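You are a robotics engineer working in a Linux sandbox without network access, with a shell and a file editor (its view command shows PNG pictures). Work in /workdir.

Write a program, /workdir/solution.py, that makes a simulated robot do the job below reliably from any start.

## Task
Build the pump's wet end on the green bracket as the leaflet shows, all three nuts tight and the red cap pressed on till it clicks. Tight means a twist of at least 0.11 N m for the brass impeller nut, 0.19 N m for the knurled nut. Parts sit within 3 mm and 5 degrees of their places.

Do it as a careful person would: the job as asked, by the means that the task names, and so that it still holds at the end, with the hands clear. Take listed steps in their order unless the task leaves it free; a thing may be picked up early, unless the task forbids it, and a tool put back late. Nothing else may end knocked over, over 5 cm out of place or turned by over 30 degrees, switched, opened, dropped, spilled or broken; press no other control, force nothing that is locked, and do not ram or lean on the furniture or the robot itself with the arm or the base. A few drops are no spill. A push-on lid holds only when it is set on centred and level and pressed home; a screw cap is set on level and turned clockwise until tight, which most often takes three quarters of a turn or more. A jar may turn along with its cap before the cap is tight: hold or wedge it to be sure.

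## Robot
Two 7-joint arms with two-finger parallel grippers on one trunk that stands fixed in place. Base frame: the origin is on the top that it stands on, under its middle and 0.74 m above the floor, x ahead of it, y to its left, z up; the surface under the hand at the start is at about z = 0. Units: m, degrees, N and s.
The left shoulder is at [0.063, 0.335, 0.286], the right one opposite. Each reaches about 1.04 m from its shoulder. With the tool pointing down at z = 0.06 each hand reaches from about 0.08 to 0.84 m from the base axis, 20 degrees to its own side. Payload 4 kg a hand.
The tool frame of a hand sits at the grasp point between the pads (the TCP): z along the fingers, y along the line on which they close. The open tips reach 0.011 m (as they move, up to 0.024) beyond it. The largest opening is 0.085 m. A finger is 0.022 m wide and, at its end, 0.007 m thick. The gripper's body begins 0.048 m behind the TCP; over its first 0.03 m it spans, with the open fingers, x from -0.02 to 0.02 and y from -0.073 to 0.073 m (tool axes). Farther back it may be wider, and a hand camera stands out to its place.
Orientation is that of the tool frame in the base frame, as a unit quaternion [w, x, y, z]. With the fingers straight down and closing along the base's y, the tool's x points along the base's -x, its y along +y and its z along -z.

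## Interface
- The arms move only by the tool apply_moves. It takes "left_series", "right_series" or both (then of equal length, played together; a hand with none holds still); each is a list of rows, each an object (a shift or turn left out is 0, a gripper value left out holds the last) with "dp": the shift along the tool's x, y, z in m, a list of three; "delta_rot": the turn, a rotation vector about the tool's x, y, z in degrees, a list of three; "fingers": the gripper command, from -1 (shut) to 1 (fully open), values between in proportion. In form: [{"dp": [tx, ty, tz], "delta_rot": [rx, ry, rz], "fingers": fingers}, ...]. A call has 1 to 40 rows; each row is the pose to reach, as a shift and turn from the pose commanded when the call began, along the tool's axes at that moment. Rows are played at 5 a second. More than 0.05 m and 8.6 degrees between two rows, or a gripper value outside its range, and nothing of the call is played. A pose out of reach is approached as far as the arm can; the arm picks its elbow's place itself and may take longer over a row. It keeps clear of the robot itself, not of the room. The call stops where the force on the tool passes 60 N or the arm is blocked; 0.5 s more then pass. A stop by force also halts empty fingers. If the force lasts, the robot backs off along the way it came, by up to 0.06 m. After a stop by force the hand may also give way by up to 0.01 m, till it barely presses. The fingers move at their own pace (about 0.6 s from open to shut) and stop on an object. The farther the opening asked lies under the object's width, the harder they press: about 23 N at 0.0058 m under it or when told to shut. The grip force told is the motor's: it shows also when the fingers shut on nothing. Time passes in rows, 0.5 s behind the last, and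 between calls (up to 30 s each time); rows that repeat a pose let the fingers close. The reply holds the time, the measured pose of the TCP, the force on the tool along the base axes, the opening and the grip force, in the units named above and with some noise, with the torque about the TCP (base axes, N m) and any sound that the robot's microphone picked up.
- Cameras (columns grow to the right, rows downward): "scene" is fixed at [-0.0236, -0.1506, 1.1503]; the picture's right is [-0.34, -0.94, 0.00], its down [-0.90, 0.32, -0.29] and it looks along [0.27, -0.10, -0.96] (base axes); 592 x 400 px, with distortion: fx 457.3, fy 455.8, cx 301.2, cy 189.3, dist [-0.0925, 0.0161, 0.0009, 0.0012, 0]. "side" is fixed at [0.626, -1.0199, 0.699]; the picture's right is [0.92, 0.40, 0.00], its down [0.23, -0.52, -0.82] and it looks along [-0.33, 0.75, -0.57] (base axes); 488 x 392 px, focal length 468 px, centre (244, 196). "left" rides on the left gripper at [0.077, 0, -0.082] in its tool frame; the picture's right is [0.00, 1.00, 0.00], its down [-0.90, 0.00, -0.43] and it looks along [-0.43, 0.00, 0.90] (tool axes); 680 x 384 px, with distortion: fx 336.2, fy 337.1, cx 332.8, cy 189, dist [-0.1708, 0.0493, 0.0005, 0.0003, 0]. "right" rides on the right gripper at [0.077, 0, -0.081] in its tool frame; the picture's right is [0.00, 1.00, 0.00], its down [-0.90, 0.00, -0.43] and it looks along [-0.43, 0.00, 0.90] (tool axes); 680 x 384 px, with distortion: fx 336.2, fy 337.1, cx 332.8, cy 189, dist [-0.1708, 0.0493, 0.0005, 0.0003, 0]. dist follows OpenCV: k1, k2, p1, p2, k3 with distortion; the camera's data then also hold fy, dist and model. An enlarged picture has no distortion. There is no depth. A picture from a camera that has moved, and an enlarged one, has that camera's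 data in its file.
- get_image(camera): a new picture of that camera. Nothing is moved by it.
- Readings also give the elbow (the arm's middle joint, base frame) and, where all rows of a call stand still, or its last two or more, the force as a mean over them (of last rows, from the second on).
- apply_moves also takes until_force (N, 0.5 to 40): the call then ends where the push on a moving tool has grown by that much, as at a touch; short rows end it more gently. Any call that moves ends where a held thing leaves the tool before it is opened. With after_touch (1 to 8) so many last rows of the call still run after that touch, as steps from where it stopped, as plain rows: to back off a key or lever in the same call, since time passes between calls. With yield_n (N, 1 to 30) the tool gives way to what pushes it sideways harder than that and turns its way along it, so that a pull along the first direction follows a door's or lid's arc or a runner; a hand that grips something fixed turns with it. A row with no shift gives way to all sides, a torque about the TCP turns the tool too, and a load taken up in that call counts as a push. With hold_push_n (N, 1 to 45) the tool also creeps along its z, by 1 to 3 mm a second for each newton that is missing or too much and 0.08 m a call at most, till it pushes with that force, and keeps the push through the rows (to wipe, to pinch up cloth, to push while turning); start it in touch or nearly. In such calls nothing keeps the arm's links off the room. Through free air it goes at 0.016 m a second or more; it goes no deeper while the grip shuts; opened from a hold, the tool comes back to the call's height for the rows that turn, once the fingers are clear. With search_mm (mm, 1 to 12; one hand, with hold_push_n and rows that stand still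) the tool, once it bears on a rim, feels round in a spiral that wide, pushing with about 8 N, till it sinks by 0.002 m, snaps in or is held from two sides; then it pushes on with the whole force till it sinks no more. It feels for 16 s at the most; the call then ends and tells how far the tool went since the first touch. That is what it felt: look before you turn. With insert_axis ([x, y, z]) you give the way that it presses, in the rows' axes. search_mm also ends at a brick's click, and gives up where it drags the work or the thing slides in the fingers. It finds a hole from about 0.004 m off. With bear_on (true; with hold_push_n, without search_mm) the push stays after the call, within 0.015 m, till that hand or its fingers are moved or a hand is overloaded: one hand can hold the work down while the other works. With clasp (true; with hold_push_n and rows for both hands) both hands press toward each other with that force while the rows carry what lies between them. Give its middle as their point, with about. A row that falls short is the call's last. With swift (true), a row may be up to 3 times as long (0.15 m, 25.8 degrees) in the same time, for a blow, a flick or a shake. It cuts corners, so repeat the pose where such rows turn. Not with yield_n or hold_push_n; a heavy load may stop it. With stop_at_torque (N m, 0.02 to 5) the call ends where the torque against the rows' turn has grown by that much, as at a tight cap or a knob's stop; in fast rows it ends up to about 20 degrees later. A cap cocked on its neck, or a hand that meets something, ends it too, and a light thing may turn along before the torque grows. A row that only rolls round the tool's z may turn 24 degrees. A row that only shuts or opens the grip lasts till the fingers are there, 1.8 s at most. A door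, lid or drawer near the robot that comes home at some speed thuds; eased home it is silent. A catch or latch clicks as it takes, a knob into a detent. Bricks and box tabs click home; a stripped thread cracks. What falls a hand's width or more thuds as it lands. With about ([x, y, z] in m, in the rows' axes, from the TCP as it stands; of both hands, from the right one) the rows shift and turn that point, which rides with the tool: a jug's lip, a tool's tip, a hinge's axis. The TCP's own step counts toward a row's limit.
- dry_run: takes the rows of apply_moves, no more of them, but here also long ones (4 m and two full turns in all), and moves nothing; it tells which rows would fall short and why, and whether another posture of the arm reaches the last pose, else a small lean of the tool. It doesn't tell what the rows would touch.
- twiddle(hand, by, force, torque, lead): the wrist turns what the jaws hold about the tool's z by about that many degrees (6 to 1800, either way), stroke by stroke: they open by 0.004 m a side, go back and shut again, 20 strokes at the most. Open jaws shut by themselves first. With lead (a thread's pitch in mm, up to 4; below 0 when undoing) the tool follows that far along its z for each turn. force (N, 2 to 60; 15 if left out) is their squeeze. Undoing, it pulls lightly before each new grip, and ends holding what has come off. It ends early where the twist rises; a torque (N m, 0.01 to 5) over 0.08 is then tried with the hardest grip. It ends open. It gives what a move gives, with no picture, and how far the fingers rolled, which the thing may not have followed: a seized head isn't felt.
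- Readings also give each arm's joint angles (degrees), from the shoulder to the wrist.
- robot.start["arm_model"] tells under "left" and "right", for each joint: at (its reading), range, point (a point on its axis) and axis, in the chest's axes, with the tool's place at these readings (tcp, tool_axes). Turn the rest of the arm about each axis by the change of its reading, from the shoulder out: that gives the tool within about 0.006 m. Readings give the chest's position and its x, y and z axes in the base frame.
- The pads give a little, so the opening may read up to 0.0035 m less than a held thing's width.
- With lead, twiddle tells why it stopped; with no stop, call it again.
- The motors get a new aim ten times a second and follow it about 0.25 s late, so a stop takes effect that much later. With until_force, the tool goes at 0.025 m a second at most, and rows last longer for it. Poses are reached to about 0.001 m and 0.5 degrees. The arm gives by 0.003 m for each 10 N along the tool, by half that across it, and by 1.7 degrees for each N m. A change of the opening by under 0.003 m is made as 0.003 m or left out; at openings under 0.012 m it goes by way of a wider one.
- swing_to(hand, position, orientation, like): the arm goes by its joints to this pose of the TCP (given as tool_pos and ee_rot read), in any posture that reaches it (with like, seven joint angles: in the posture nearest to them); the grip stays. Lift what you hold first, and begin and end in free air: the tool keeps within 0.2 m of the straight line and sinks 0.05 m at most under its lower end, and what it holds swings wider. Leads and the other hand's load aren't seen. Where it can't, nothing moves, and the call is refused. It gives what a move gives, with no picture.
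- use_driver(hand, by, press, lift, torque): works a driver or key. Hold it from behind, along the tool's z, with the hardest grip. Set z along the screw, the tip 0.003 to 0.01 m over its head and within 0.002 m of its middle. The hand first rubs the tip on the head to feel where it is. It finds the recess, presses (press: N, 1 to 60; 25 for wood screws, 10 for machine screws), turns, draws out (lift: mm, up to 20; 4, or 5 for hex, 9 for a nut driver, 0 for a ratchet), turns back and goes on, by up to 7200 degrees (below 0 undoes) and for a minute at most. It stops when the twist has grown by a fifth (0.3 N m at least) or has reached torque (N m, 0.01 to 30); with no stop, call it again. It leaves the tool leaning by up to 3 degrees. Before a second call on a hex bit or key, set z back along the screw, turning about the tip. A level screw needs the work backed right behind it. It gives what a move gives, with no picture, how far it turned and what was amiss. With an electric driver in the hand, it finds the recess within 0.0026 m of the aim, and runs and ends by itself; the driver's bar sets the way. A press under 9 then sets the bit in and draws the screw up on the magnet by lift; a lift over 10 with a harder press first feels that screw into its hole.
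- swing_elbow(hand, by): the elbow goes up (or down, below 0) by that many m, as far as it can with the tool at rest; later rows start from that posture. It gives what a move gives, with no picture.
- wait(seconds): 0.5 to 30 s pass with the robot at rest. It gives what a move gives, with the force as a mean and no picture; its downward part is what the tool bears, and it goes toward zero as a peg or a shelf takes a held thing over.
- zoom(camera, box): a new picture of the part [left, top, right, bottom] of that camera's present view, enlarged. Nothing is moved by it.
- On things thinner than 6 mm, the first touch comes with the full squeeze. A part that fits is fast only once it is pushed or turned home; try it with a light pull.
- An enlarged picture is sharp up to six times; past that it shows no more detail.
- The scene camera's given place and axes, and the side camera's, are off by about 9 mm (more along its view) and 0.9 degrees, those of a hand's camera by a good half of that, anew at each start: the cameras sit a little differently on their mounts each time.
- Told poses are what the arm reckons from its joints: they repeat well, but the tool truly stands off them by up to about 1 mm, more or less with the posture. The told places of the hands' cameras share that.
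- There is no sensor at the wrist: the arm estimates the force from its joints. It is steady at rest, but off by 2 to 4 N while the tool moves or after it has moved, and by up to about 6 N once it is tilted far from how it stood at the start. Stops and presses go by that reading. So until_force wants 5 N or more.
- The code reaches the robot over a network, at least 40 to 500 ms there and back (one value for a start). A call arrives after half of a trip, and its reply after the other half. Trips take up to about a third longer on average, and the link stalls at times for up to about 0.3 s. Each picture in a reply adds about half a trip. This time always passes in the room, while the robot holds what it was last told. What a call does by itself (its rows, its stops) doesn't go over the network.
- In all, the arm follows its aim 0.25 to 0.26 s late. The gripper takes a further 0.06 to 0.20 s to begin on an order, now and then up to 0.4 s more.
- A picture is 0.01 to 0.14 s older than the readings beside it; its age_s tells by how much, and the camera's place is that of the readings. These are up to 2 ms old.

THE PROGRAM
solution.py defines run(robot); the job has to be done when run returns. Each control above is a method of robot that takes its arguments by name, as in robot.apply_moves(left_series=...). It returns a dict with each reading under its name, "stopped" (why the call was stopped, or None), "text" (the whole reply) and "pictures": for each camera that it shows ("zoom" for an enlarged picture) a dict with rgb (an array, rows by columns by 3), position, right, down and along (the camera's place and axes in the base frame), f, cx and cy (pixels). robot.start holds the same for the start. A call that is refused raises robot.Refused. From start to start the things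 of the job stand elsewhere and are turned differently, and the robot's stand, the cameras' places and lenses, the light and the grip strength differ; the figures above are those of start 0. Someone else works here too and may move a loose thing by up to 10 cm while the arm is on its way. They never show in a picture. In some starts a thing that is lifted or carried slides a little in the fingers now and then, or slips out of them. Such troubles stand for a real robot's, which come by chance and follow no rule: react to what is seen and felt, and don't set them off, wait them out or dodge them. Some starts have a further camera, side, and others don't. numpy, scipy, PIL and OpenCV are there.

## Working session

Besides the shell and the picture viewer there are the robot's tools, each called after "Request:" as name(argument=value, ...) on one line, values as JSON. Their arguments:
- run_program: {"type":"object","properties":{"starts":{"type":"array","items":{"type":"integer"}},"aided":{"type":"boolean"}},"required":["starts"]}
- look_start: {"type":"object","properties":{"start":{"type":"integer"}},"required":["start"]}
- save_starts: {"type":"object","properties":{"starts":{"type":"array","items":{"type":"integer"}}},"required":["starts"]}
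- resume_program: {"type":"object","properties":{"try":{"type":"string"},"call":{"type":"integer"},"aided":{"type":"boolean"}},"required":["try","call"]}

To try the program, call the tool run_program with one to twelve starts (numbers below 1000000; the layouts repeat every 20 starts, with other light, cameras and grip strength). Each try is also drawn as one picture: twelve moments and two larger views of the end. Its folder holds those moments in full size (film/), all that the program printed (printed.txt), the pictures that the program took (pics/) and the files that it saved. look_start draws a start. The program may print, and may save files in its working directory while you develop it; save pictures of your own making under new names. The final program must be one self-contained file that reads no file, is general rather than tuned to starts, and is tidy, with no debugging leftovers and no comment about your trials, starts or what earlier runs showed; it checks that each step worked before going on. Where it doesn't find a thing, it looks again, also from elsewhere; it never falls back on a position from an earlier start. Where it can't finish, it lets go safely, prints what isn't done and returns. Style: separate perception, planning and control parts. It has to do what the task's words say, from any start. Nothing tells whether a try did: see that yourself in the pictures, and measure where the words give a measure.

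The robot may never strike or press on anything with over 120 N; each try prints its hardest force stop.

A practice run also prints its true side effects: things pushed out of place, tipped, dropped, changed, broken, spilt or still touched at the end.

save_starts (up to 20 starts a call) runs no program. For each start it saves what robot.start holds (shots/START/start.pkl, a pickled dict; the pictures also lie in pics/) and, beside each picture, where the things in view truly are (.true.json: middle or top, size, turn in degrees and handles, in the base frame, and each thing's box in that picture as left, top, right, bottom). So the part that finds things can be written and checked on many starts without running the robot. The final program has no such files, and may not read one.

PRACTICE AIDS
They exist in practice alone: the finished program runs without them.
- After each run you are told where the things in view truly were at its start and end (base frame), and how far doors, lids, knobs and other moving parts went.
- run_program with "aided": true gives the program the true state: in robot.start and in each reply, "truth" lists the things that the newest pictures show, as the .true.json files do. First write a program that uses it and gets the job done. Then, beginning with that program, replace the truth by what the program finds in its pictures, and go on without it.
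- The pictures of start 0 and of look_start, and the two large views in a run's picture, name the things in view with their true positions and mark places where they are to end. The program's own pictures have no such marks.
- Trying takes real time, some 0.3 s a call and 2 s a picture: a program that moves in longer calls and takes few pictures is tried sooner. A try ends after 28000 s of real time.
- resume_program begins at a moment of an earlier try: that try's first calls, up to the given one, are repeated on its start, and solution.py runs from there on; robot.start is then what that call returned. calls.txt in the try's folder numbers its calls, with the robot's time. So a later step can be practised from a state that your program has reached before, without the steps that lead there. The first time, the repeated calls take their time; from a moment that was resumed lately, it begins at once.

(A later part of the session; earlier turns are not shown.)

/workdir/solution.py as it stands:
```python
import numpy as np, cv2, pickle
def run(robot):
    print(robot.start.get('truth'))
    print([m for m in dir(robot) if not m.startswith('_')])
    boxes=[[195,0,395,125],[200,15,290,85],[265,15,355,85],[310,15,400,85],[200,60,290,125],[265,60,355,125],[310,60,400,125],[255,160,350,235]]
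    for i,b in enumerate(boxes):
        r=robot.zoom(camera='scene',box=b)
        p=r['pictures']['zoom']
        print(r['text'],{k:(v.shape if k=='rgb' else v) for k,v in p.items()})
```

View /workdir/tmp/a.png

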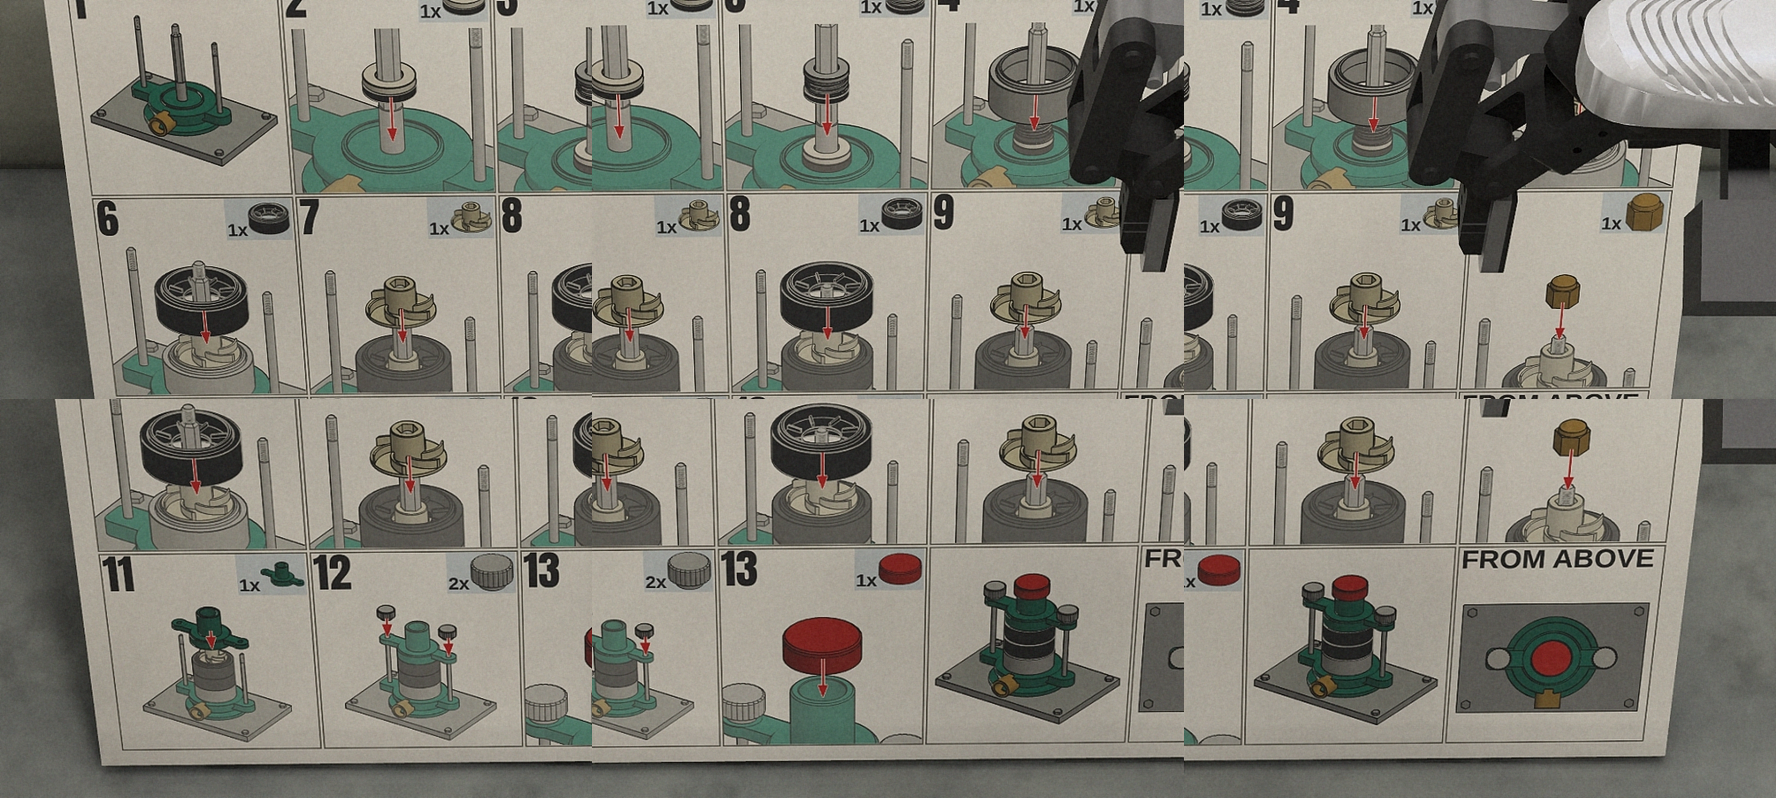

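View /workdir/runs/002_start14/film.png

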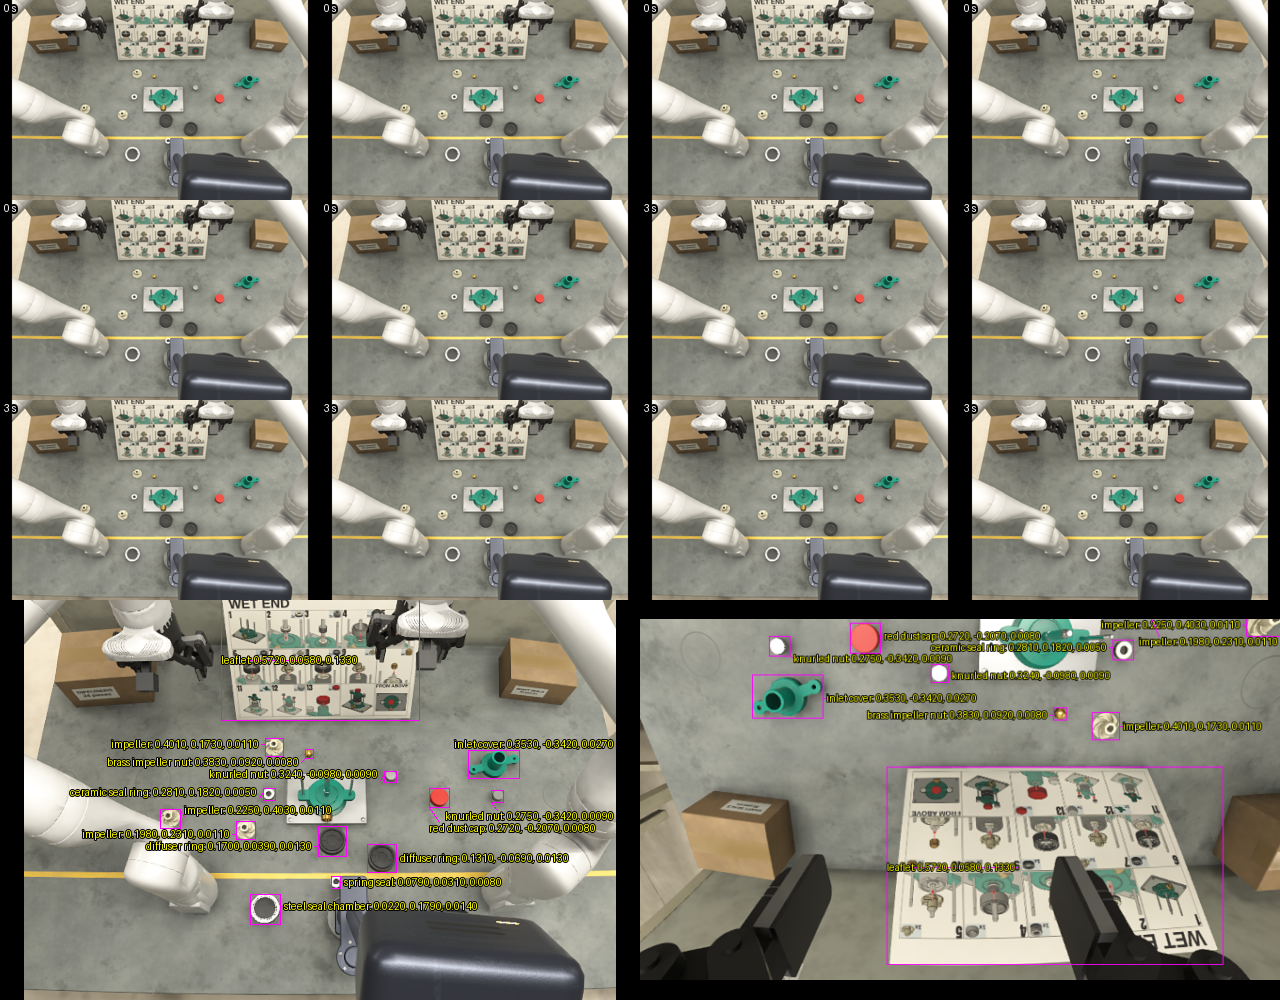

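```bash
cd /workdir && mkdir -p dev && cat > dev/base.py <<'EOF'
import numpy as np, cv2, pickle, time
from scipy.spatial.transform import Rotation as Rot
def down(yaw,tilt=0.0):
    return Rot.from_euler('z',yaw,degrees=True).as_matrix()@np.diag([-1.,1,-1])@Rot.from_euler('y',tilt,degrees=True).as_matrix()
class Bot:
    def __init__(s,robot):
        s.robot=robot; s.r=robot.start; s.log=[]; s.n=0
    def call(s,name,**k):
        t=time.time()
        r=getattr(s.robot,name)(**k); s.n+=1
        if 'left_tool_pos' in r: s.r=r
        s.dt=time.time()-t
        return r
    def pose(s,h):
        q=s.r[h+'_ee_rot']
        return np.array(s.r[h+'_tool_pos'],float),Rot.from_quat([q[1],q[2],q[3],q[0]]).as_matrix()
    def yaw(s,h):
        R=s.pose(h)[1]; return np.degrees(np.arctan2(-R[1,0],-R[0,0]))
    def move(s,h,p=None,R=None,fingers=None,step=0.045,astep=8,hold=0,turn=None,**k):
        p0,R0=s.pose(h)
        p=p0 if p is None else np.array(p,float); R=R0 if R is None else R
        dp=R0.T@(p-p0); rv=Rot.from_matrix(R0.T@R).as_rotvec(degrees=True)
        n=max(1,int(np.ceil(max(np.linalg.norm(dp)/step,np.linalg.norm(rv)/astep))))
        rows=[{'dp':(dp*i/n).tolist(),'delta_rot':(rv*i/n).tolist()} for i in range(1,n+1)]
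        rows+= [dict(rows[-1]) for _ in range(hold)]
        if fingers is not None:
            for r in rows: r['fingers']=fingers
        return s.call('apply_moves',**{h+'_series':rows[:40]},**k)
    def proj(s,h,P):
        p,R=s.pose(h); c=p+R@np.array([0.077,0,-0.082])
        M=np.array([[0,1,0],[-.902,0,-.431],[-.431,0,.902]])@R.T
        q=M@(np.array(P)-c); x,y=q[0]/q[2],q[1]/q[2]; r2=x*x+y*y; d=1-0.1708*r2+0.0493*r2*r2
        return 332.8+336.2*x*d,189+337.1*y*d,q[2]
    def zoom_at(s,h,P,half,tag=''):
        u,v,z=s.proj(h,P); a=336*half/z
        b=[int(max(0,u-a*1.77)),int(max(0,v-a)),int(min(680,u+a*1.77)),int(min(384,v+a))]
        r=s.call('zoom',camera=h,box=b)
        s.log.append((tag,h,s.pose(h),r['pictures']['zoom']))
        return r
    def pic(s,h,tag=''):
        r=s.call('get_image',camera=h)
        s.log.append((tag,h,s.pose(h),r['pictures'][h]))
        return r
    def save(s): pickle.dump(s.log,open('log.pkl','wb'))
    def short(s,h):
        r=s.r; return f"t={r['time']} {r.get('stopped')} p={r[h+'_tool_pos']} yaw={s.yaw(h):.1f} F={r[h+'_force']} T={r[h+'_ft_torque']} w={r[h+'_grip_width']} gf={r[h+'_grip_force']} q={r[h+'_joint angles']}"
EOF
cat > dev/p1.py <<'EOF'
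def run(robot):
    b=Bot(robot)
    T=robot.start['truth']
    r=b.move('left',[0.35,0.3,0.3],down(60)); print(r['text'],list(r['pictures']),list(r),b.dt)
    r=b.call('dry_run',left_series=[{'dp':[0,0,0.1]},{'dp':[-1,0,0.1]}]); print(r)
    r=b.move('right',[0.3,-0.35,0.3],down(70)); print(b.short('right'))
    def look(h,P,yaw,dist,tilt,half,tag):
        R=down(yaw,tilt); al=R@np.array([-.431,0,.902])
        p=np.array(P)-al*dist-R@np.array([0.077,0,-0.082])
        p0,_=b.pose(h)
        b.move(h,[p[0],p[1],max(p0[2],p[2],0.17)],R); b.move(h,p,R); print(tag,b.short(h),b.dt)
        b.zoom_at(h,P,half,tag); print(b.dt)
    for t in T:
        c=t['centre']
        if t['name'] in('ceramic seal ring','brass impeller nut') or (t['name']=='impeller' and c[0]>0.39):
            look('left',c,60,0.2,0,0.02,t['name'])
    look('left',[0.27,0.05,0.08],60,0.24,0,0.08,'bracket')
    b.pic('left')
    look('left',[0.27,0.05,0.08],0,0.22,-20,0.07,'bracket')
    b.pic('left')
    b.move('left',[0.35,0.3,0.3],down(60))
    for t in T:
        c=t['centre']
        if t['name'] in('inlet cover','red dust cap','diffuser ring') or (t['name']=='knurled nut' and c[0]>0.3):
            look('right',c,130 if c[0]<0.2 else 90,0.2,0,max(t['size'])*0.65,t['name'])
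    b.save()
EOF
cat dev/base.py dev/p1.py > solution.py
```

```text
(no output)
```

Request:
run_program(starts=[14], aided=true)

```text
start 14: the program ran to its end; ended at 47 s after 36 calls; force stops 0; side effects: none; picture: runs/003_start14/film.png
truly, at the start (base frame, m): ceramic seal ring middle [0.281, 0.182, 0.005], turned -96.0 degrees; spring seal middle [0.079, 0.031, 0.008], turned 43.0 degrees; steel seal chamber middle [0.022, 0.179, 0.014], turned 23.0 degrees; impeller middle [0.225, 0.403, 0.011], turned -152.0 degrees; impeller middle [0.198, 0.231, 0.011], turned -27.0 degrees; impeller middle [0.401, 0.173, 0.011], turned -70.0 degrees; diffuser ring middle [0.131, -0.069, 0.013], turned -117.0 degrees; diffuser ring middle [0.17, 0.039, 0.013], turned -97.0 degrees; inlet cover middle [0.353, -0.342, 0.027], turned 105.0 degrees; brass impeller nut middle [0.383, 0.092, 0.008], turned -8.0 degrees; knurled nut middle [0.275, -0.342, 0.009], turned 159.0 degrees; knurled nut middle [0.324, -0.098, 0.009], turned 112.0 degrees; red dust cap middle [0.272, -0.207, 0.008], turned -152.0 degrees; leaflet middle [0.572, 0.058, 0.133], turned -89.0 degrees
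truly, at the end (base frame, m): ceramic seal ring middle [0.281, 0.182, 0.005], turned -96.0 degrees; spring seal middle [0.079, 0.031, 0.008], turned 43.0 degrees; steel seal chamber middle [0.022, 0.179, 0.014], turned 23.0 degrees; impeller middle [0.225, 0.403, 0.011], turned -152.0 degrees; impeller middle [0.198, 0.231, 0.011], turned -27.0 degrees; impeller middle [0.401, 0.173, 0.011], turned -70.0 degrees; diffuser ring middle [0.131, -0.069, 0.013], turned -117.0 degrees; diffuser ring middle [0.17, 0.039, 0.013], turned -97.0 degrees; inlet cover middle [0.353, -0.342, 0.027], turned 105.0 degrees; brass impeller nut middle [0.383, 0.092, 0.008], turned -8.0 degrees; knurled nut middle [0.275, -0.342, 0.009], turned 159.0 degrees; knurled nut middle [0.324, -0.098, 0.009], turned 112.0 degrees; red dust cap middle [0.272, -0.207, 0.008], turned -152.0 degrees; leaflet middle [0.572, 0.058, 0.133], turned -89.0 degrees; shaft seal carton middle [0.59, -0.47, 0.045], turned -97.0 degrees; diffuser carton middle [0.59, 0.58, 0.06], turned -86.0 degrees
15]}, {'name': 'leaflet', 'centre': [0.572, 0.058, 0.133], 'size': [0.42, 0.193, 0.265], 'yaw': -89.0, 'tilt': 0, 'foot_top_z': [0.0, 0.265]}, {'name': 'diffuser carton', 'centre': [0.59, 0.58, 0.06], 'size': [0.2, 0.14, 0.12], 'yaw': -86.0, 'tilt': 0, 'foot_top_z': [0.0, 0.12]}], 'pictures': {}}
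t=8.1 None p=[0.3, -0.3504, 0.2997] yaw=70.0 F=[0.2, 0.8, -1.1] T=[-0.01, 0.14, 0.19] w=0.0852 gf=0.1 q=[-59.7, 57.2, -130.6, 114.1, 41.5, 106.1, 175.9]
ceramic seal ring t=11.4 None p=[0.2751, 0.1731, 0.1032] yaw=59.8 F=[0.1, -0.1, 1.1] T=[0.0, -0.08, -0.24] w=0.0852 gf=0.0 q=[71.3, 19.7, 45.1, 136.4, -27.0, 32.7, 115.4] 0.4634387493133545
0.4802708625793457
impeller t=14.5 None p=[0.3966, 0.1649, 0.1092] yaw=60.3 F=[-0.4, -0.1, 0.0] T=[-0.01, 0.02, 0.05] w=0.0852 gf=0.1 q=[57.2, 30.2, 43.4, 117.2, -29.5, 44.2, 123.8] 0.4882533550262451
0.4578733444213867
brass impeller nut t=17.7 None p=[0.3778, 0.0847, 0.1059] yaw=59.8 F=[-0.1, 0.1, 0.7] T=[-0.12, 0.14, -0.01] w=0.0852 gf=0.0 q=[67.6, 33.3, 43.4, 112.8, -31.6, 46.3, 113.9] 0.31969642639160156
0.43259286880493164
bracket t=20.6 None p=[0.256, 0.0278, 0.2146] yaw=59.9 F=[0.4, -0.8, -0.2] T=[-0.04, 0.12, 0.0] w=0.0852 gf=0.2 q=[97.6, 17.3, 52.4, 110.9, -16.3, 59.5, 82.1] 0.4029688835144043
0.43512606620788574
bracket t=24.8 None p=[0.2136, 0.051, 0.1833] yaw=0.1 F=[-0.2, 0.7, 0.1] T=[-0.04, -0.04, -0.04] w=0.0852 gf=0.0 q=[119.6, 10.8, 45.8, 128.2, 18.2, 40.6, 91.8] 0.2567484378814697
0.6662888526916504
diffuser ring t=32.4 None p=[0.1368, -0.0751, 0.1113] yaw=129.9 F=[-0.4, -0.7, 1.4] T=[0.05, 0.0, 0.15] w=0.0852 gf=0.0 q=[21.0, 64.6, -99.9, 133.3, 64.8, 79.7, 155.7] 0.604647159576416
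0.49651622772216797
diffuser ring t=35.3 None p=[0.1757, 0.033, 0.1109] yaw=129.9 F=[1.1, 0.7, 1.5] T=[-0.04, 0.15, 0.19] w=0.0852 gf=0.0 q=[26.2, 69.7, -94.3, 113.6, 69.6, 85.7, 170.3] 0.28662586212158203
0.5090014934539795
inlet cover t=39.6 None p=[0.3439, -0.3317, 0.1564] yaw=91.8 F=[0.0, -0.5, 1.5] T=[0.15, 0.13, 0.1] w=0.0852 gf=0.1 q=[-38.9, 86.7, -128.7, 127.0, 61.8, 117.6, 175.5] 0.23098492622375488
0.5706708431243896
knurled nut t=43.3 None p=[0.3239, -0.1067, 0.1072] yaw=90.0 F=[0.5, 0.4, 0.6] T=[-0.06, 0.36, 0.15] w=0.0852 gf=0.1 q=[-6.3, 77.1, -103.2, 120.4, 72.3, 94.3, 153.6] 0.5017471313476562
0.47520899772644043
red dust cap t=46.5 None p=[0.2709, -0.2161, 0.1058] yaw=90.4 F=[0.3, -0.1, 0.9] T=[0.11, 0.15, 0.13] w=0.0852 gf=0.0 q=[-19.8, 76.1, -110.9, 137.9, 64.9, 93.1, 149.1] 0.32192134857177734
0.49103498458862305
```

```bash
cd /workdir && ls runs/003_start14 runs/003_start14/pics | tr '\n' ' '; head -c 1500 runs/003_start14/printed.txt; python3 -c "
import cv2,pickle,numpy as np
L=pickle.load(open('runs/003_start14/log.pkl','rb'))
I=[cv2.resize(x[3]['rgb'][:,:,::-1],(680,384)) for x in L]
print([x[0] for x in L],[x[3]['rgb'].shape for x in L],[x[3]['f'] for x in L])
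cv2.imwrite('tmp/a.png',np.vstack([np.hstack(I[0:2]),np.hstack(I[2:4]),np.hstack(I[4:6])]))
cv2.imwrite('tmp/b.png',np.vstack([np.hstack(I[6:8]),np.hstack(I[8:10]),np.hstack(I[10:12])]))
"
```

```text
runs/003_start14: calls.txt film film.png log.pkl pics printed.txt solution.py  runs/003_start14/pics: 000_left.json 000_left.png 000_right.json 000_right.png 000_scene.json 000_scene.png 000_side.json 000_side.png 007_zoom.json 007_zoom.png 011_zoom.json 011_zoom.png 014_zoom.json 014_zoom.png 018_zoom.json 018_zoom.png 019_left.json 019_left.png 023_zoom.json 023_zoom.png 024_left.json 024_left.png 029_zoom.json 029_zoom.png 032_zoom.json 032_zoom.png 036_zoom.json 036_zoom.png 040_zoom.json 040_zoom.png 043_zoom.json 043_zoom.png time: 2.4
left_tool_pos: [0.3502, 0.3006, 0.2996]
left_ee_rot: [0.001, -0.5, 0.866, 0.001]
left_force: [-0.7, -0.6, 0.3]
left_ft_torque: [0.11, 0.02, 0.08]
left_grip_width: 0.0852
left_grip_force: 0.0
left_joint angles: [87.2, -10.5, 72.2, 110.7, 10.6, 72.8, 101.6]
left_elbow: [0.066, 0.4009, 0.7012]
right_tool_pos: [0.3673, -0.0799, 0.4217]
right_ee_rot: [0.0, 0.0, 1.0, 0.001]
right_force: [0.2, -0.4, -0.1]
right_ft_torque: [0.08, 0.02, -0.02]
right_grip_width: 0.0852
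right_grip_force: 0.0
right_joint angles: [39.2, 11.4, 0.4, 72.6, -0.1, 95.9, 141.1]
right_elbow: [0.1281, -0.2811, 0.6981]
left joints allow a turn about the tool's z of: [140.0, -280.0]
chest position: [-0.0, -0.0, 0.2859]
chest axes: [[1.0, 0.0, 0.0], [0.0, 1.0, 0.0], [0.0, 0.0, 1.0]] [] ['stopped', 'text', 'time', 'left_tool_pos', 'left_ee_rot', 'left_force', 'left_ft_torque', 'left_grip_width', 'left_grip_force', 'left_joint angles', 'left_elbow', 'right_tool_pos', 'right_ee_rot', 'right_force', 'right_ft_torque', 'right_grip_width', 'right_grip_force', 'right_joint angles', 'right_elbow', "left joints allow a turn about the tool's z of", 'chest position', 'chest axes', 'truth', 'pictures'] 0.6147351264953613
{'stopped': None, 'text': 'left hand would fall short: row 2 (row 2: joint 4 at its end (1 is at the shoulder); short by 0.469 m and 0.0 degrees; no clear posture reaches the last pose from here)', 'left hand would fall short': 'row 2 (row 2: joint 4 at its end (1 is at the shoulder); short by 0.469 m['ceramic seal ring', 'impeller', 'brass impeller nut', 'bracket', '', 'bracket', '', 'diffuser ring', 'diffuser ring', 'inlet cover', 'knurled nut', 'red dust cap'] [(385, 680, 3), (385, 680, 3), (385, 680, 3), (385, 680, 3), (384, 680, 3), (385, 680, 3), (384, 680, 3), (385, 680, 3), (385, 680, 3), (385, 680, 3), (385, 680, 3), (385, 680, 3)] [1921.6, 1907.8, 1894.4, 532.2, 336.2, 559.8, 336.2, 953.8, 949.7, 455.9, 2344.3, 1419.3]
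```

View /workdir/tmp/a.png

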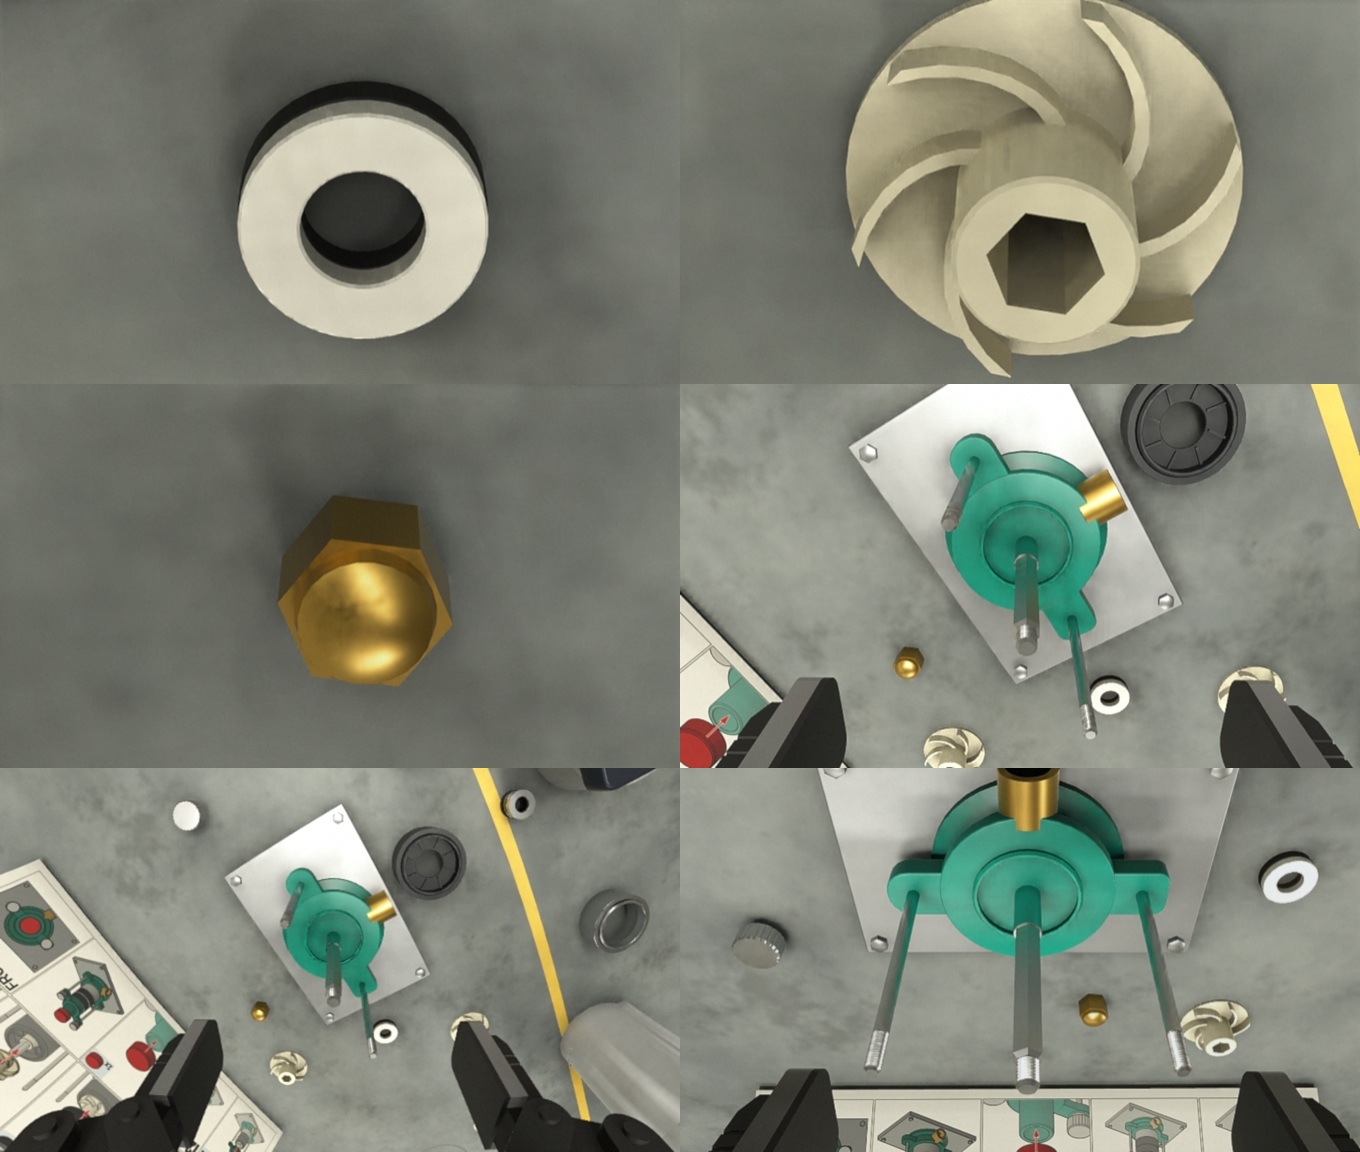

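View /workdir/tmp/b.png

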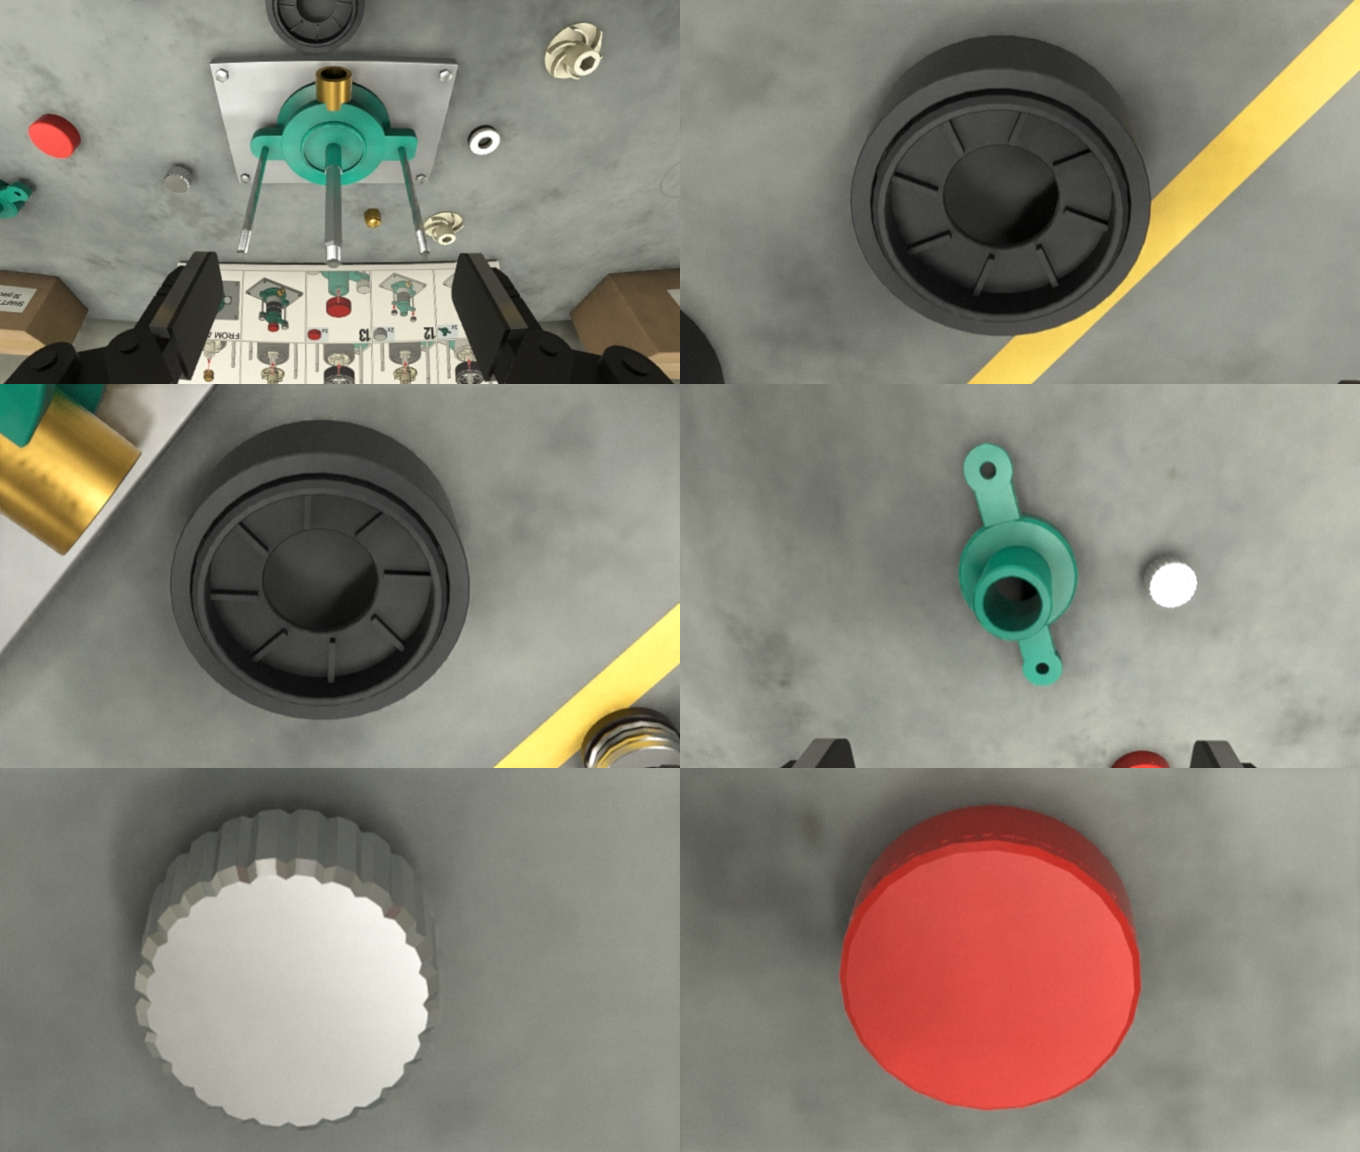

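```bash
cd /workdir && cat > dev/truth.py <<'EOF'
import json,glob,numpy as np
def truth(s):
    T={}
    for f in glob.glob(f'/workdir/shots/{s}/pics/*.true.json'):
        for t in json.load(open(f))['things']:
            T[(t['name'],tuple(t['centre']))]=t
    return [t for k,t in sorted(T.items())]
EOF
python3 -c "
import sys; sys.path.insert(0,'dev')
from truth import *
import pickle
allp=[]
for s in range(20):
    T=truth(s); out=[]
    L=[t for t in T if t['name']=='leaflet'][0]; a=np.radians(L['yaw']); n=np.array([-np.sin(a),np.cos(a)]); u=np.array([np.cos(a),np.sin(a)])
    P=[t for t in T if 'leaf' not in t['name'] and 'carton' not in t['name']]
    md=9
    loc=[]
    for t in P:
        c=np.array(t['centre'][:2]); dl=np.linalg.norm(c-[.06,.33]); dr=np.linalg.norm(c-[.06,-.33])
        ok=lambda d:0.255<d<0.71
        allp.append(c); loc.append([(c-L['centre'][:2])@u,(c-L['centre'][:2])@n])
        if not ok(dl) and not ok(dr): out.append((t['name'][:8],round(float(dl),2),round(float(dr),2)))
        if np.linalg.norm(c)<0.11: out.append(('post',t['name'][:8],t['centre'][:2]))
        for o in P:
            if o is not t and 'cover' not in o['name']+t['name']: md=min(md,np.linalg.norm(c-o['centre'][:2])-t['size'][0]/2-o['size'][0]/2)
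    loc=np.array(loc)
    print(s,len(P),L['centre'][:2],L['yaw'],'mingap %.3f'%md,loc.min(0).round(2),loc.max(0).round(2),out)
allp=np.array(allp); print(allp.min(0),allp.max(0))
for s in range(20):
    d=pickle.load(open(f'shots/{s}/start.pkl','rb')); print(s,d['left_joint angles'],d['right_joint angles'],d['left_ee_rot'],d['right_ee_rot'])
"
```

```text
0 13 [0.586, 0.077] -46.0 mingap 0.030 [-0.4  -0.57] [ 0.44 -0.16] [('diffuser', 0.79, 0.24)]
1 13 [0.568, 0.096] -93.0 mingap 0.031 [-0.33 -0.48] [ 0.35 -0.06] [('impeller', 0.18, 0.78), ('post', 'knurled ', [0.079, -0.024])]
2 13 [0.574, -0.03] -88.0 mingap 0.055 [-0.49 -0.48] [ 0.34 -0.18] [('impeller', 0.21, 0.8)]
3 13 [0.62, 0.151] -90.0 mingap 0.048 [-0.29 -0.48] [ 0.5  -0.11] []
4 13 [0.624, 0.274] -89.0 mingap 0.045 [-0.26 -0.51] [ 0.47 -0.15] [('impeller', 0.15, 0.73)]
5 13 [0.532, -0.03] -89.0 mingap 0.022 [-0.3  -0.46] [ 0.4  -0.14] [('diffuser', 0.77, 0.12), ('post', 'impeller', [0.104, -0.024]), ('post', 'spring s', [0.094, 0.043])]
6 13 [0.579, 0.084] -45.0 mingap 0.032 [-0.34 -0.5 ] [ 0.35 -0.14] [('post', 'impeller', [0.052, -0.09])]
7 13 [0.626, 0.125] -89.0 mingap 0.046 [-0.33 -0.5 ] [ 0.48 -0.17] [('diffuser', 0.73, 0.23)]
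8 13 [0.629, 0.078] -90.0 mingap 0.031 [-0.36 -0.54] [ 0.38 -0.21] [('post', 'diffuser', [0.094, -0.05]), ('impeller', 0.21, 0.79)]
9 13 [0.581, -0.098] -136.0 mingap 0.048 [-0.34 -0.56] [ 0.3  -0.18] []
10 13 [0.431, 0.307] -4.0 mingap 0.028 [-0.35 -0.47] [ 0.35 -0.15] [('brass im', 0.79, 0.73), ('inlet co', 0.74, 0.84), ('post', 'spring s', [0.06, 0.07])]
11 13 [0.462, 0.216] -47.0 mingap 0.030 [-0.37 -0.53] [ 0.46 -0.11] []
12 13 [0.588, 0.031] -90.0 mingap 0.039 [-0.33 -0.49] [ 0.34 -0.16] []
13 13 [0.633, -0.143] -90.0 mingap 0.039 [-0.35 -0.51] [ 0.42 -0.16] [('diffuser', 0.9, 0.24), ('inlet co', 0.73, 0.12)]
14 13 [0.572, 0.058] -89.0 mingap 0.049 [-0.35 -0.55] [ 0.4  -0.17] [('impeller', 0.18, 0.75), ('post', 'spring s', [0.079, 0.031])]
15 13 [0.672, 0.006] -46.0 mingap 0.039 [-0.4 -0.5] [ 0.36 -0.15] []
16 13 [0.629, 0.136] -91.0 mingap 0.034 [-0.27 -0.47] [ 0.41 -0.15] [('steel se', 0.14, 0.75)]
17 13 [0.564, -0.109] -135.0 mingap 0.037 [-0.31 -0.49] [ 0.48 -0.15] []
18 13 [0.658, 0.01] -46.0 mingap 0.030 [-0.32 -0.5 ] [ 0.34 -0.14] []
19 13 [0.444, 0.327] 1.0 mingap 0.029 [-0.36 -0.57] [ 0.34 -0.14] [('diffuser', 0.77, 0.84)]
[-0.072 -0.58 ] [0.79  0.532]
0 [30.6, 25.4, -9.3, 58.7, 4.0, 96.1, 141.4] [0.0, 5.1, 25.3, 99.2, -2.2, 76.2, -154.2] [0.001, 0.0, 1.0, -0.001] [0.0, -0.001, 1.0, -0.001]
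1 [3.7, 11.6, 27.0, 80.3, -5.3, 89.3, -157.1] [50.5, 24.7, 1.8, 76.8, -0.8, 78.5, 131.3] [0.0, 0.0, 1.0, 0.0] [0.0, 0.0, 1.0, 0.0]
2 [-13.6, 11.1, -39.3, 90.7, 7.1, 80.7, 153.6] [12.4, 7.4, -26.0, 82.5, 3.2, 90.8, 141.9] [0.0, 0.0, 1.0, 0.0] [0.0, 0.0, 1.0, 0.0]
3 [-3.3, 9.9, 20.9, 79.6, -3.3, 91.1, -156.2] [51.7, 27.1, 0.2, 72.9, -0.1, 80.0, 128.6] [0.0, 0.0, 1.0, 0.002] [0.0, 0.0, 1.0, 0.0]
4 [85.4, -19.4, 60.0, 101.2, 16.7, 88.9, 152.8] [34.1, 27.5, -6.5, 57.0, 2.8, 95.7, 140.6] [-0.001, 0.0, 1.0, 0.0] [-0.002, -0.003, 1.0, 0.001]
5 [12.1, 4.6, -22.6, 80.4, 1.8, 95.2, 145.5] [2.1, 21.0, -37.5, 82.4, 12.8, 80.9, 140.2] [0.001, 0.0, 1.0, -0.001] [0.0, 0.0, 1.0, 0.0]
6 [24.8, 38.2, -16.6, 48.8, 10.2, 94.2, 142.8] [82.4, -12.4, 45.9, 96.4, 8.9, 92.3, 143.2] [0.0, 0.0, 1.0, 0.0] [0.0, 0.0, 1.0, 0.0]
7 [34.2, 20.8, 74.2, 82.6, -20.0, 91.3, -141.4] [32.8, 16.2, -12.0, 86.1, 3.4, 78.2, 135.0] [0.001, 0.001, 1.0, 0.0] [-0.001, 0.0, 1.0, 0.0]
8 [23.9, 18.2, 50.2, 79.2, -13.9, 89.0, -154.8] [34.7, 15.8, -9.1, 85.8, 2.4, 78.7, 136.1] [0.0, 0.0, 1.0, 0.0] [-0.001, 0.0, 1.0, 0.0]
9 [99.4, -23.1, 66.0, 99.8, 21.1, 90.1, 144.8] [2.5, 21.2, -37.9, 80.7, 12.9, 82.5, 139.7] [0.0, -0.001, 1.0, 0.0] [-0.001, 0.0, 1.0, 0.0]
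10 [-1.5, 13.0, -30.6, 83.0, 6.6, 85.7, 151.0] [15.7, 2.3, -16.1, 85.3, 0.7, 92.4, 148.2] [0.0, 0.0, 1.0, 0.0] [0.0, 0.0, 1.0, 0.0]
11 [22.4, 10.7, -18.9, 85.5, 3.5, 84.3, 138.8] [-29.3, 21.0, -69.4, 88.5, 19.7, 84.1, 139.1] [0.0, 0.0, 1.0, 0.0] [0.0, 0.0, 1.0, 0.0]
12 [117.6, -30.9, 66.7, 91.2, 28.8, 100.7, 131.5] [38.4, 11.4, -0.8, 77.7, 0.1, 90.9, 140.8] [0.0, 0.0, 1.0, 0.0] [0.0, 0.0, 1.0, 0.0]
13 [33.2, 25.2, -3.8, 53.6, 1.7, 101.2, 143.7] [31.2, 19.7, 62.4, 80.8, -17.4, 89.7, -150.1] [0.0, 0.0, 1.0, 0.0] [0.001, 0.0, 1.0, 0.0]
14 [102.3, -25.9, 62.8, 94.1, 23.1, 97.8, 141.3] [39.2, 11.4, 0.4, 72.6, -0.1, 96.0, 141.1] [0.0, 0.0, 1.0, 0.0] [0.0, 0.0, 1.0, 0.001]
15 [28.9, 26.5, -13.6, 62.4, 6.0, 91.8, 139.0] [12.8, 30.2, 56.0, 75.6, -24.7, 86.6, -139.1] [0.0, 0.0, 1.0, 0.0] [0.0, -0.001, 1.0, 0.0]
16 [76.3, -7.4, 43.5, 94.0, 5.3, 91.3, 147.1] [18.0, 9.6, -22.6, 85.0, 3.8, 86.0, 139.4] [0.002, 0.0, 1.0, 0.001] [0.001, 0.0, 1.0, 0.0]
17 [113.5, -33.1, 66.3, 101.5, 30.0, 92.7, 130.4] [45.2, 18.6, 0.4, 68.3, -0.1, 93.1, 135.2] [0.0, -0.001, 1.0, 0.0] [0.0, 0.0, 1.0, 0.0]
18 [41.4, 31.4, 2.9, 44.1, -1.5, 104.5, 140.7] [16.6, 18.7, 52.5, 84.4, -14.8, 84.1, -144.1] [0.0, 0.0, 1.0, 0.0] [0.0, 0.0, 1.0, 0.0]
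19 [14.6, 5.9, -21.6, 80.3, 2.1, 94.1, 144.0] [124.3, -31.6, 73.2, 94.3, 30.3, 94.9, 129.2] [0.0, 0.0, 1.0, -0.001] [0.001, -0.001, 1.0, 0.001]
```

```bash
cd /workdir && cat >> dev/base.py <<'EOF'
class Kin:
    def __init__(s,start,h):
        m=start['arm_model'][h]; c=np.array(start['chest position'])
        s.at=np.array(m['at']); s.pt=np.array(m['point'])+c; s.ax=np.array(m['axis']); s.ax/=np.linalg.norm(s.ax,axis=1)[:,None]
        s.tcp=np.array(m['tcp'])+c; s.R=np.array(m['tool_axes']).T; s.rng=np.array(m['range']); s.h=h
    def fk(s,q):
        R=np.eye(3); t=np.zeros(3); P=[];A=[]
        for i in range(7):
            P.append(R@s.pt[i]+t); A.append(R@s.ax[i])
            Ri=Rot.from_rotvec(s.ax[i]*np.radians(q[i]-s.at[i])).as_matrix()
            t=t+R@(s.pt[i]-Ri@s.pt[i]); R=R@Ri
        return R@s.tcp+t,R@s.R,np.array(P),np.array(A)
    def ik(s,p,R):
        d=np.array(p[:2])-s.pt[0,:2]; az=np.degrees(np.arctan2(d[1],d[0])); yaw=np.degrees(np.arctan2(-R[1,0],-R[0,0]))
        rel=(yaw-az)%360; sg=s.ax[0,2]
        q=np.array([sg*az,20,0,100,0,60,sg*(rel-180)],float)
        for it in range(40):
            p1,R1,P,A=s.fk(q)
            e=np.r_[p-p1,Rot.from_matrix(R@R1.T).as_rotvec()]
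            J=np.vstack([np.cross(A,p1-P).T,A.T])[:,[0,1,3,4,5,6]]
            dq=np.linalg.solve(J.T@J+1e-5*np.eye(6),J.T@e); dq*=min(1,0.4/max(1e-9,abs(dq).max()))
            q[[0,1,3,4,5,6]]+=np.degrees(dq)
            if abs(e).max()<1e-5: break
        q[6]=(q[6]+180)%360-180
        return q,abs(e).max()
def quat(R):
    x,y,z,w=Rot.from_matrix(R).as_quat(); return [w,x,y,z]
def swing(b,h,p,R):
    k=Kin(b.robot.start,h); q,e=k.ik(np.array(p,float),R)
    r=b.call('swing_to',hand=h,position=[float(x) for x in p],orientation=[float(x) for x in quat(R)],like=q.tolist())
    return q
EOF
cat > dev/p2.py <<'EOF'
def run(robot):
    b=Bot(robot)
    q=swing(b,'right',[0.3,-0.4,0.35],down(170)); print(q.round(1),b.short('right'),b.dt)
    C=np.array([0.27,0.052,0.07])
    q=swing(b,'left',[0.3,0.15,0.33],down(60)); print(q.round(1),b.short('left'),b.dt)
    h='left'
    for yaw,tilt,dist in [(0,0,.27),(0,-20,.26),(45,0,.27),(90,-20,.26),(90,15,.28),(135,0,.27),(180,0,.27),(180,-15,.26),(180,15,.28),(225,0,.27),(270,0,.27),(270,-20,.26)]:
        R=down(yaw,tilt); al=R@np.array([-.431,0,.902])
        p=C-al*dist-R@np.array([0.077,0,-0.082])
        b.move(h,p,R,hold=1); print(yaw,tilt,p.round(4),b.short(h))
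        b.pic(h,'full')
        b.zoom_at(h,C,0.085,'mid')
        b.zoom_at(h,[C[0],C[1],0.125],0.02,'tip')
    b.save()
EOF
cat dev/base.py dev/p2.py > solution.py
```

```text
(no output)
```

Request:
run_program(starts=[14])

```text
start 14: the program ran to its end; ended at 50 s after 50 calls; force stops 0; side effects: none; picture: runs/004_start14/film.png
truly, at the start (base frame, m): ceramic seal ring middle [0.281, 0.182, 0.005], turned -96.0 degrees; spring seal middle [0.079, 0.031, 0.008], turned 43.0 degrees; steel seal chamber middle [0.022, 0.179, 0.014], turned 23.0 degrees; impeller middle [0.225, 0.403, 0.011], turned -152.0 degrees; impeller middle [0.198, 0.231, 0.011], turned -27.0 degrees; impeller middle [0.401, 0.173, 0.011], turned -70.0 degrees; diffuser ring middle [0.131, -0.069, 0.013], turned -117.0 degrees; diffuser ring middle [0.17, 0.039, 0.013], turned -97.0 degrees; inlet cover middle [0.353, -0.342, 0.027], turned 105.0 degrees; brass impeller nut middle [0.383, 0.092, 0.008], turned -8.0 degrees; knurled nut middle [0.275, -0.342, 0.009], turned 159.0 degrees; knurled nut middle [0.324, -0.098, 0.009], turned 112.0 degrees; red dust cap middle [0.272, -0.207, 0.008], turned -152.0 degrees; leaflet middle [0.572, 0.058, 0.133], turned -89.0 degrees
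truly, at the end (base frame, m): ceramic seal ring middle [0.281, 0.182, 0.005], turned -96.0 degrees; spring seal middle [0.079, 0.031, 0.008], turned 43.0 degrees; steel seal chamber middle [0.022, 0.179, 0.014], turned 23.0 degrees; impeller middle [0.225, 0.403, 0.011], turned -152.0 degrees; impeller middle [0.198, 0.231, 0.011], turned -27.0 degrees; impeller middle [0.401, 0.173, 0.011], turned -70.0 degrees; diffuser ring middle [0.131, -0.069, 0.013], turned -117.0 degrees; diffuser ring middle [0.17, 0.039, 0.013], turned -97.0 degrees; inlet cover middle [0.353, -0.342, 0.027], turned 105.0 degrees; brass impeller nut middle [0.383, 0.092, 0.008], turned -8.0 degrees; knurled nut middle [0.275, -0.342, 0.009], turned 159.0 degrees; knurled nut middle [0.324, -0.098, 0.009], turned 112.0 degrees; red dust cap middle [0.272, -0.207, 0.008], turned -152.0 degrees; leaflet middle [0.572, 0.058, 0.133], turned -89.0 degrees; shaft seal carton middle [0.59, -0.47, 0.045], turned -97.0 degrees
0.31, 0.35, 0.05] w=0.0852 gf=0.0 q=[-16.4, -8.5, 0.1, 106.2, 0.1, 82.2, 6.4] 1.7231171131134033
[ 36.6  -1.    0.  103.3  -0.   77.7  83.4] t=11.5 None p=[0.3, 0.1503, 0.3302] yaw=59.8 F=[0.4, 0.0, 0.6] T=[0.15, -0.05, -0.17] w=0.0852 gf=0.1 q=[43.1, -1.3, 6.3, 103.5, 0.2, 77.6, 83.5] 1.0993757247924805
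0 0 [0.2306 0.052  0.2315] t=14.0 None p=[0.2305, 0.0517, 0.231] yaw=0.1 F=[-0.2, 0.1, 0.4] T=[-0.08, 0.13, -0.18] w=0.0852 gf=0.1 q=[48.0, 8.2, -11.7, 113.0, 2.0, 58.9, 119.3]
0 -20 [0.1849 0.052  0.2013] t=17.0 None p=[0.185, 0.0525, 0.2012] yaw=-0.0 F=[-0.5, 0.6, -1.0] T=[0.06, -0.18, -0.18] w=0.0852 gf=0.0 q=[79.6, 6.7, -6.7, 125.7, 27.4, 50.0, 75.5]
45 0 [0.2422 0.0242 0.2315] t=20.5 None p=[0.2423, 0.0233, 0.2317] yaw=44.8 F=[-0.9, 0.8, -1.2] T=[-0.06, -0.16, -0.07] w=0.0852 gf=0.1 q=[61.2, 11.6, 2.7, 108.3, -0.7, 60.3, 77.0]
90 -20 [ 0.27   -0.0331  0.2013] t=23.9 None p=[0.2701, -0.0321, 0.2017] yaw=90.2 F=[-0.3, 0.0, -1.2] T=[-0.04, 0.14, -0.07] w=0.0852 gf=0.1 q=[73.9, 33.8, 13.6, 83.9, 1.8, 80.7, 27.9]
90 15 [0.27   0.054  0.2461] t=27.1 None p=[0.2703, 0.0539, 0.2459] yaw=90.0 F=[-0.9, -0.3, -1.0] T=[0.3, -0.18, 0.01] w=0.0852 gf=0.0 q=[56.1, 1.9, 13.8, 119.1, -15.2, 49.5, 56.6]
135 0 [0.2978 0.0242 0.2315] t=30.4 None p=[0.298, 0.0239, 0.2314] yaw=135.0 F=[-1.3, 0.4, 0.6] T=[0.0, -0.2, -0.28] w=0.0852 gf=0.1 q=[68.0, 15.7, 20.5, 103.7, -6.2, 61.8, -0.3]
180 0 [0.3094 0.052  0.2315] t=33.7 None p=[0.3087, 0.0518, 0.2316] yaw=-180.0 F=[-0.9, -1.1, 0.0] T=[0.18, -0.23, -0.03] w=0.0852 gf=0.0 q=[70.7, 14.3, 28.2, 106.3, -7.6, 61.4, -39.5]
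180 -15 [0.3433 0.052  0.2082] t=36.2 None p=[0.3439, 0.0522, 0.2081] yaw=-179.9 F=[-1.9, -0.2, 0.2] T=[0.03, -0.32, -0.12] w=0.0852 gf=0.1 q=[56.3, 27.4, 28.4, 94.7, -20.7, 75.3, -21.5]
180 15 [0.268  0.052  0.2461] t=39.5 None p=[0.2676, 0.0524, 0.2462] yaw=179.6 F=[0.2, 0.3, -1.4] T=[0.13, 0.1, -0.13] w=0.0852 gf=0.0 q=[100.0, 4.8, 38.2, 116.7, 12.6, 53.3, -68.8]
225 0 [0.2978 0.0798 0.2315] t=42.8 None p=[0.2979, 0.0798, 0.2313] yaw=-134.7 F=[-0.9, -1.3, 0.4] T=[0.17, -0.18, -0.01] w=0.0852 gf=0.1 q=[86.2, 12.2, 47.8, 111.5, -10.2, 60.5, -79.3]
270 0 [0.27   0.0914 0.2315] t=46.1 None p=[0.2697, 0.0909, 0.2317] yaw=-90.2 F=[0.4, -0.2, 0.2] T=[0.13, 0.05, -0.08] w=0.0852 gf=0.1 q=[96.1, 8.3, 54.2, 115.9, -7.7, 59.4, -128.2]
270 -20 [0.27   0.1371 0.2013] t=48.9 None p=[0.2698, 0.1367, 0.2019] yaw=-89.9 F=[-0.7, -0.8, -0.7] T=[0.37, -0.18, -0.06] w=0.0852 gf=0.2 q=[98.8, -6.3, 73.4, 134.7, -18.9, 40.2, -101.4]
```

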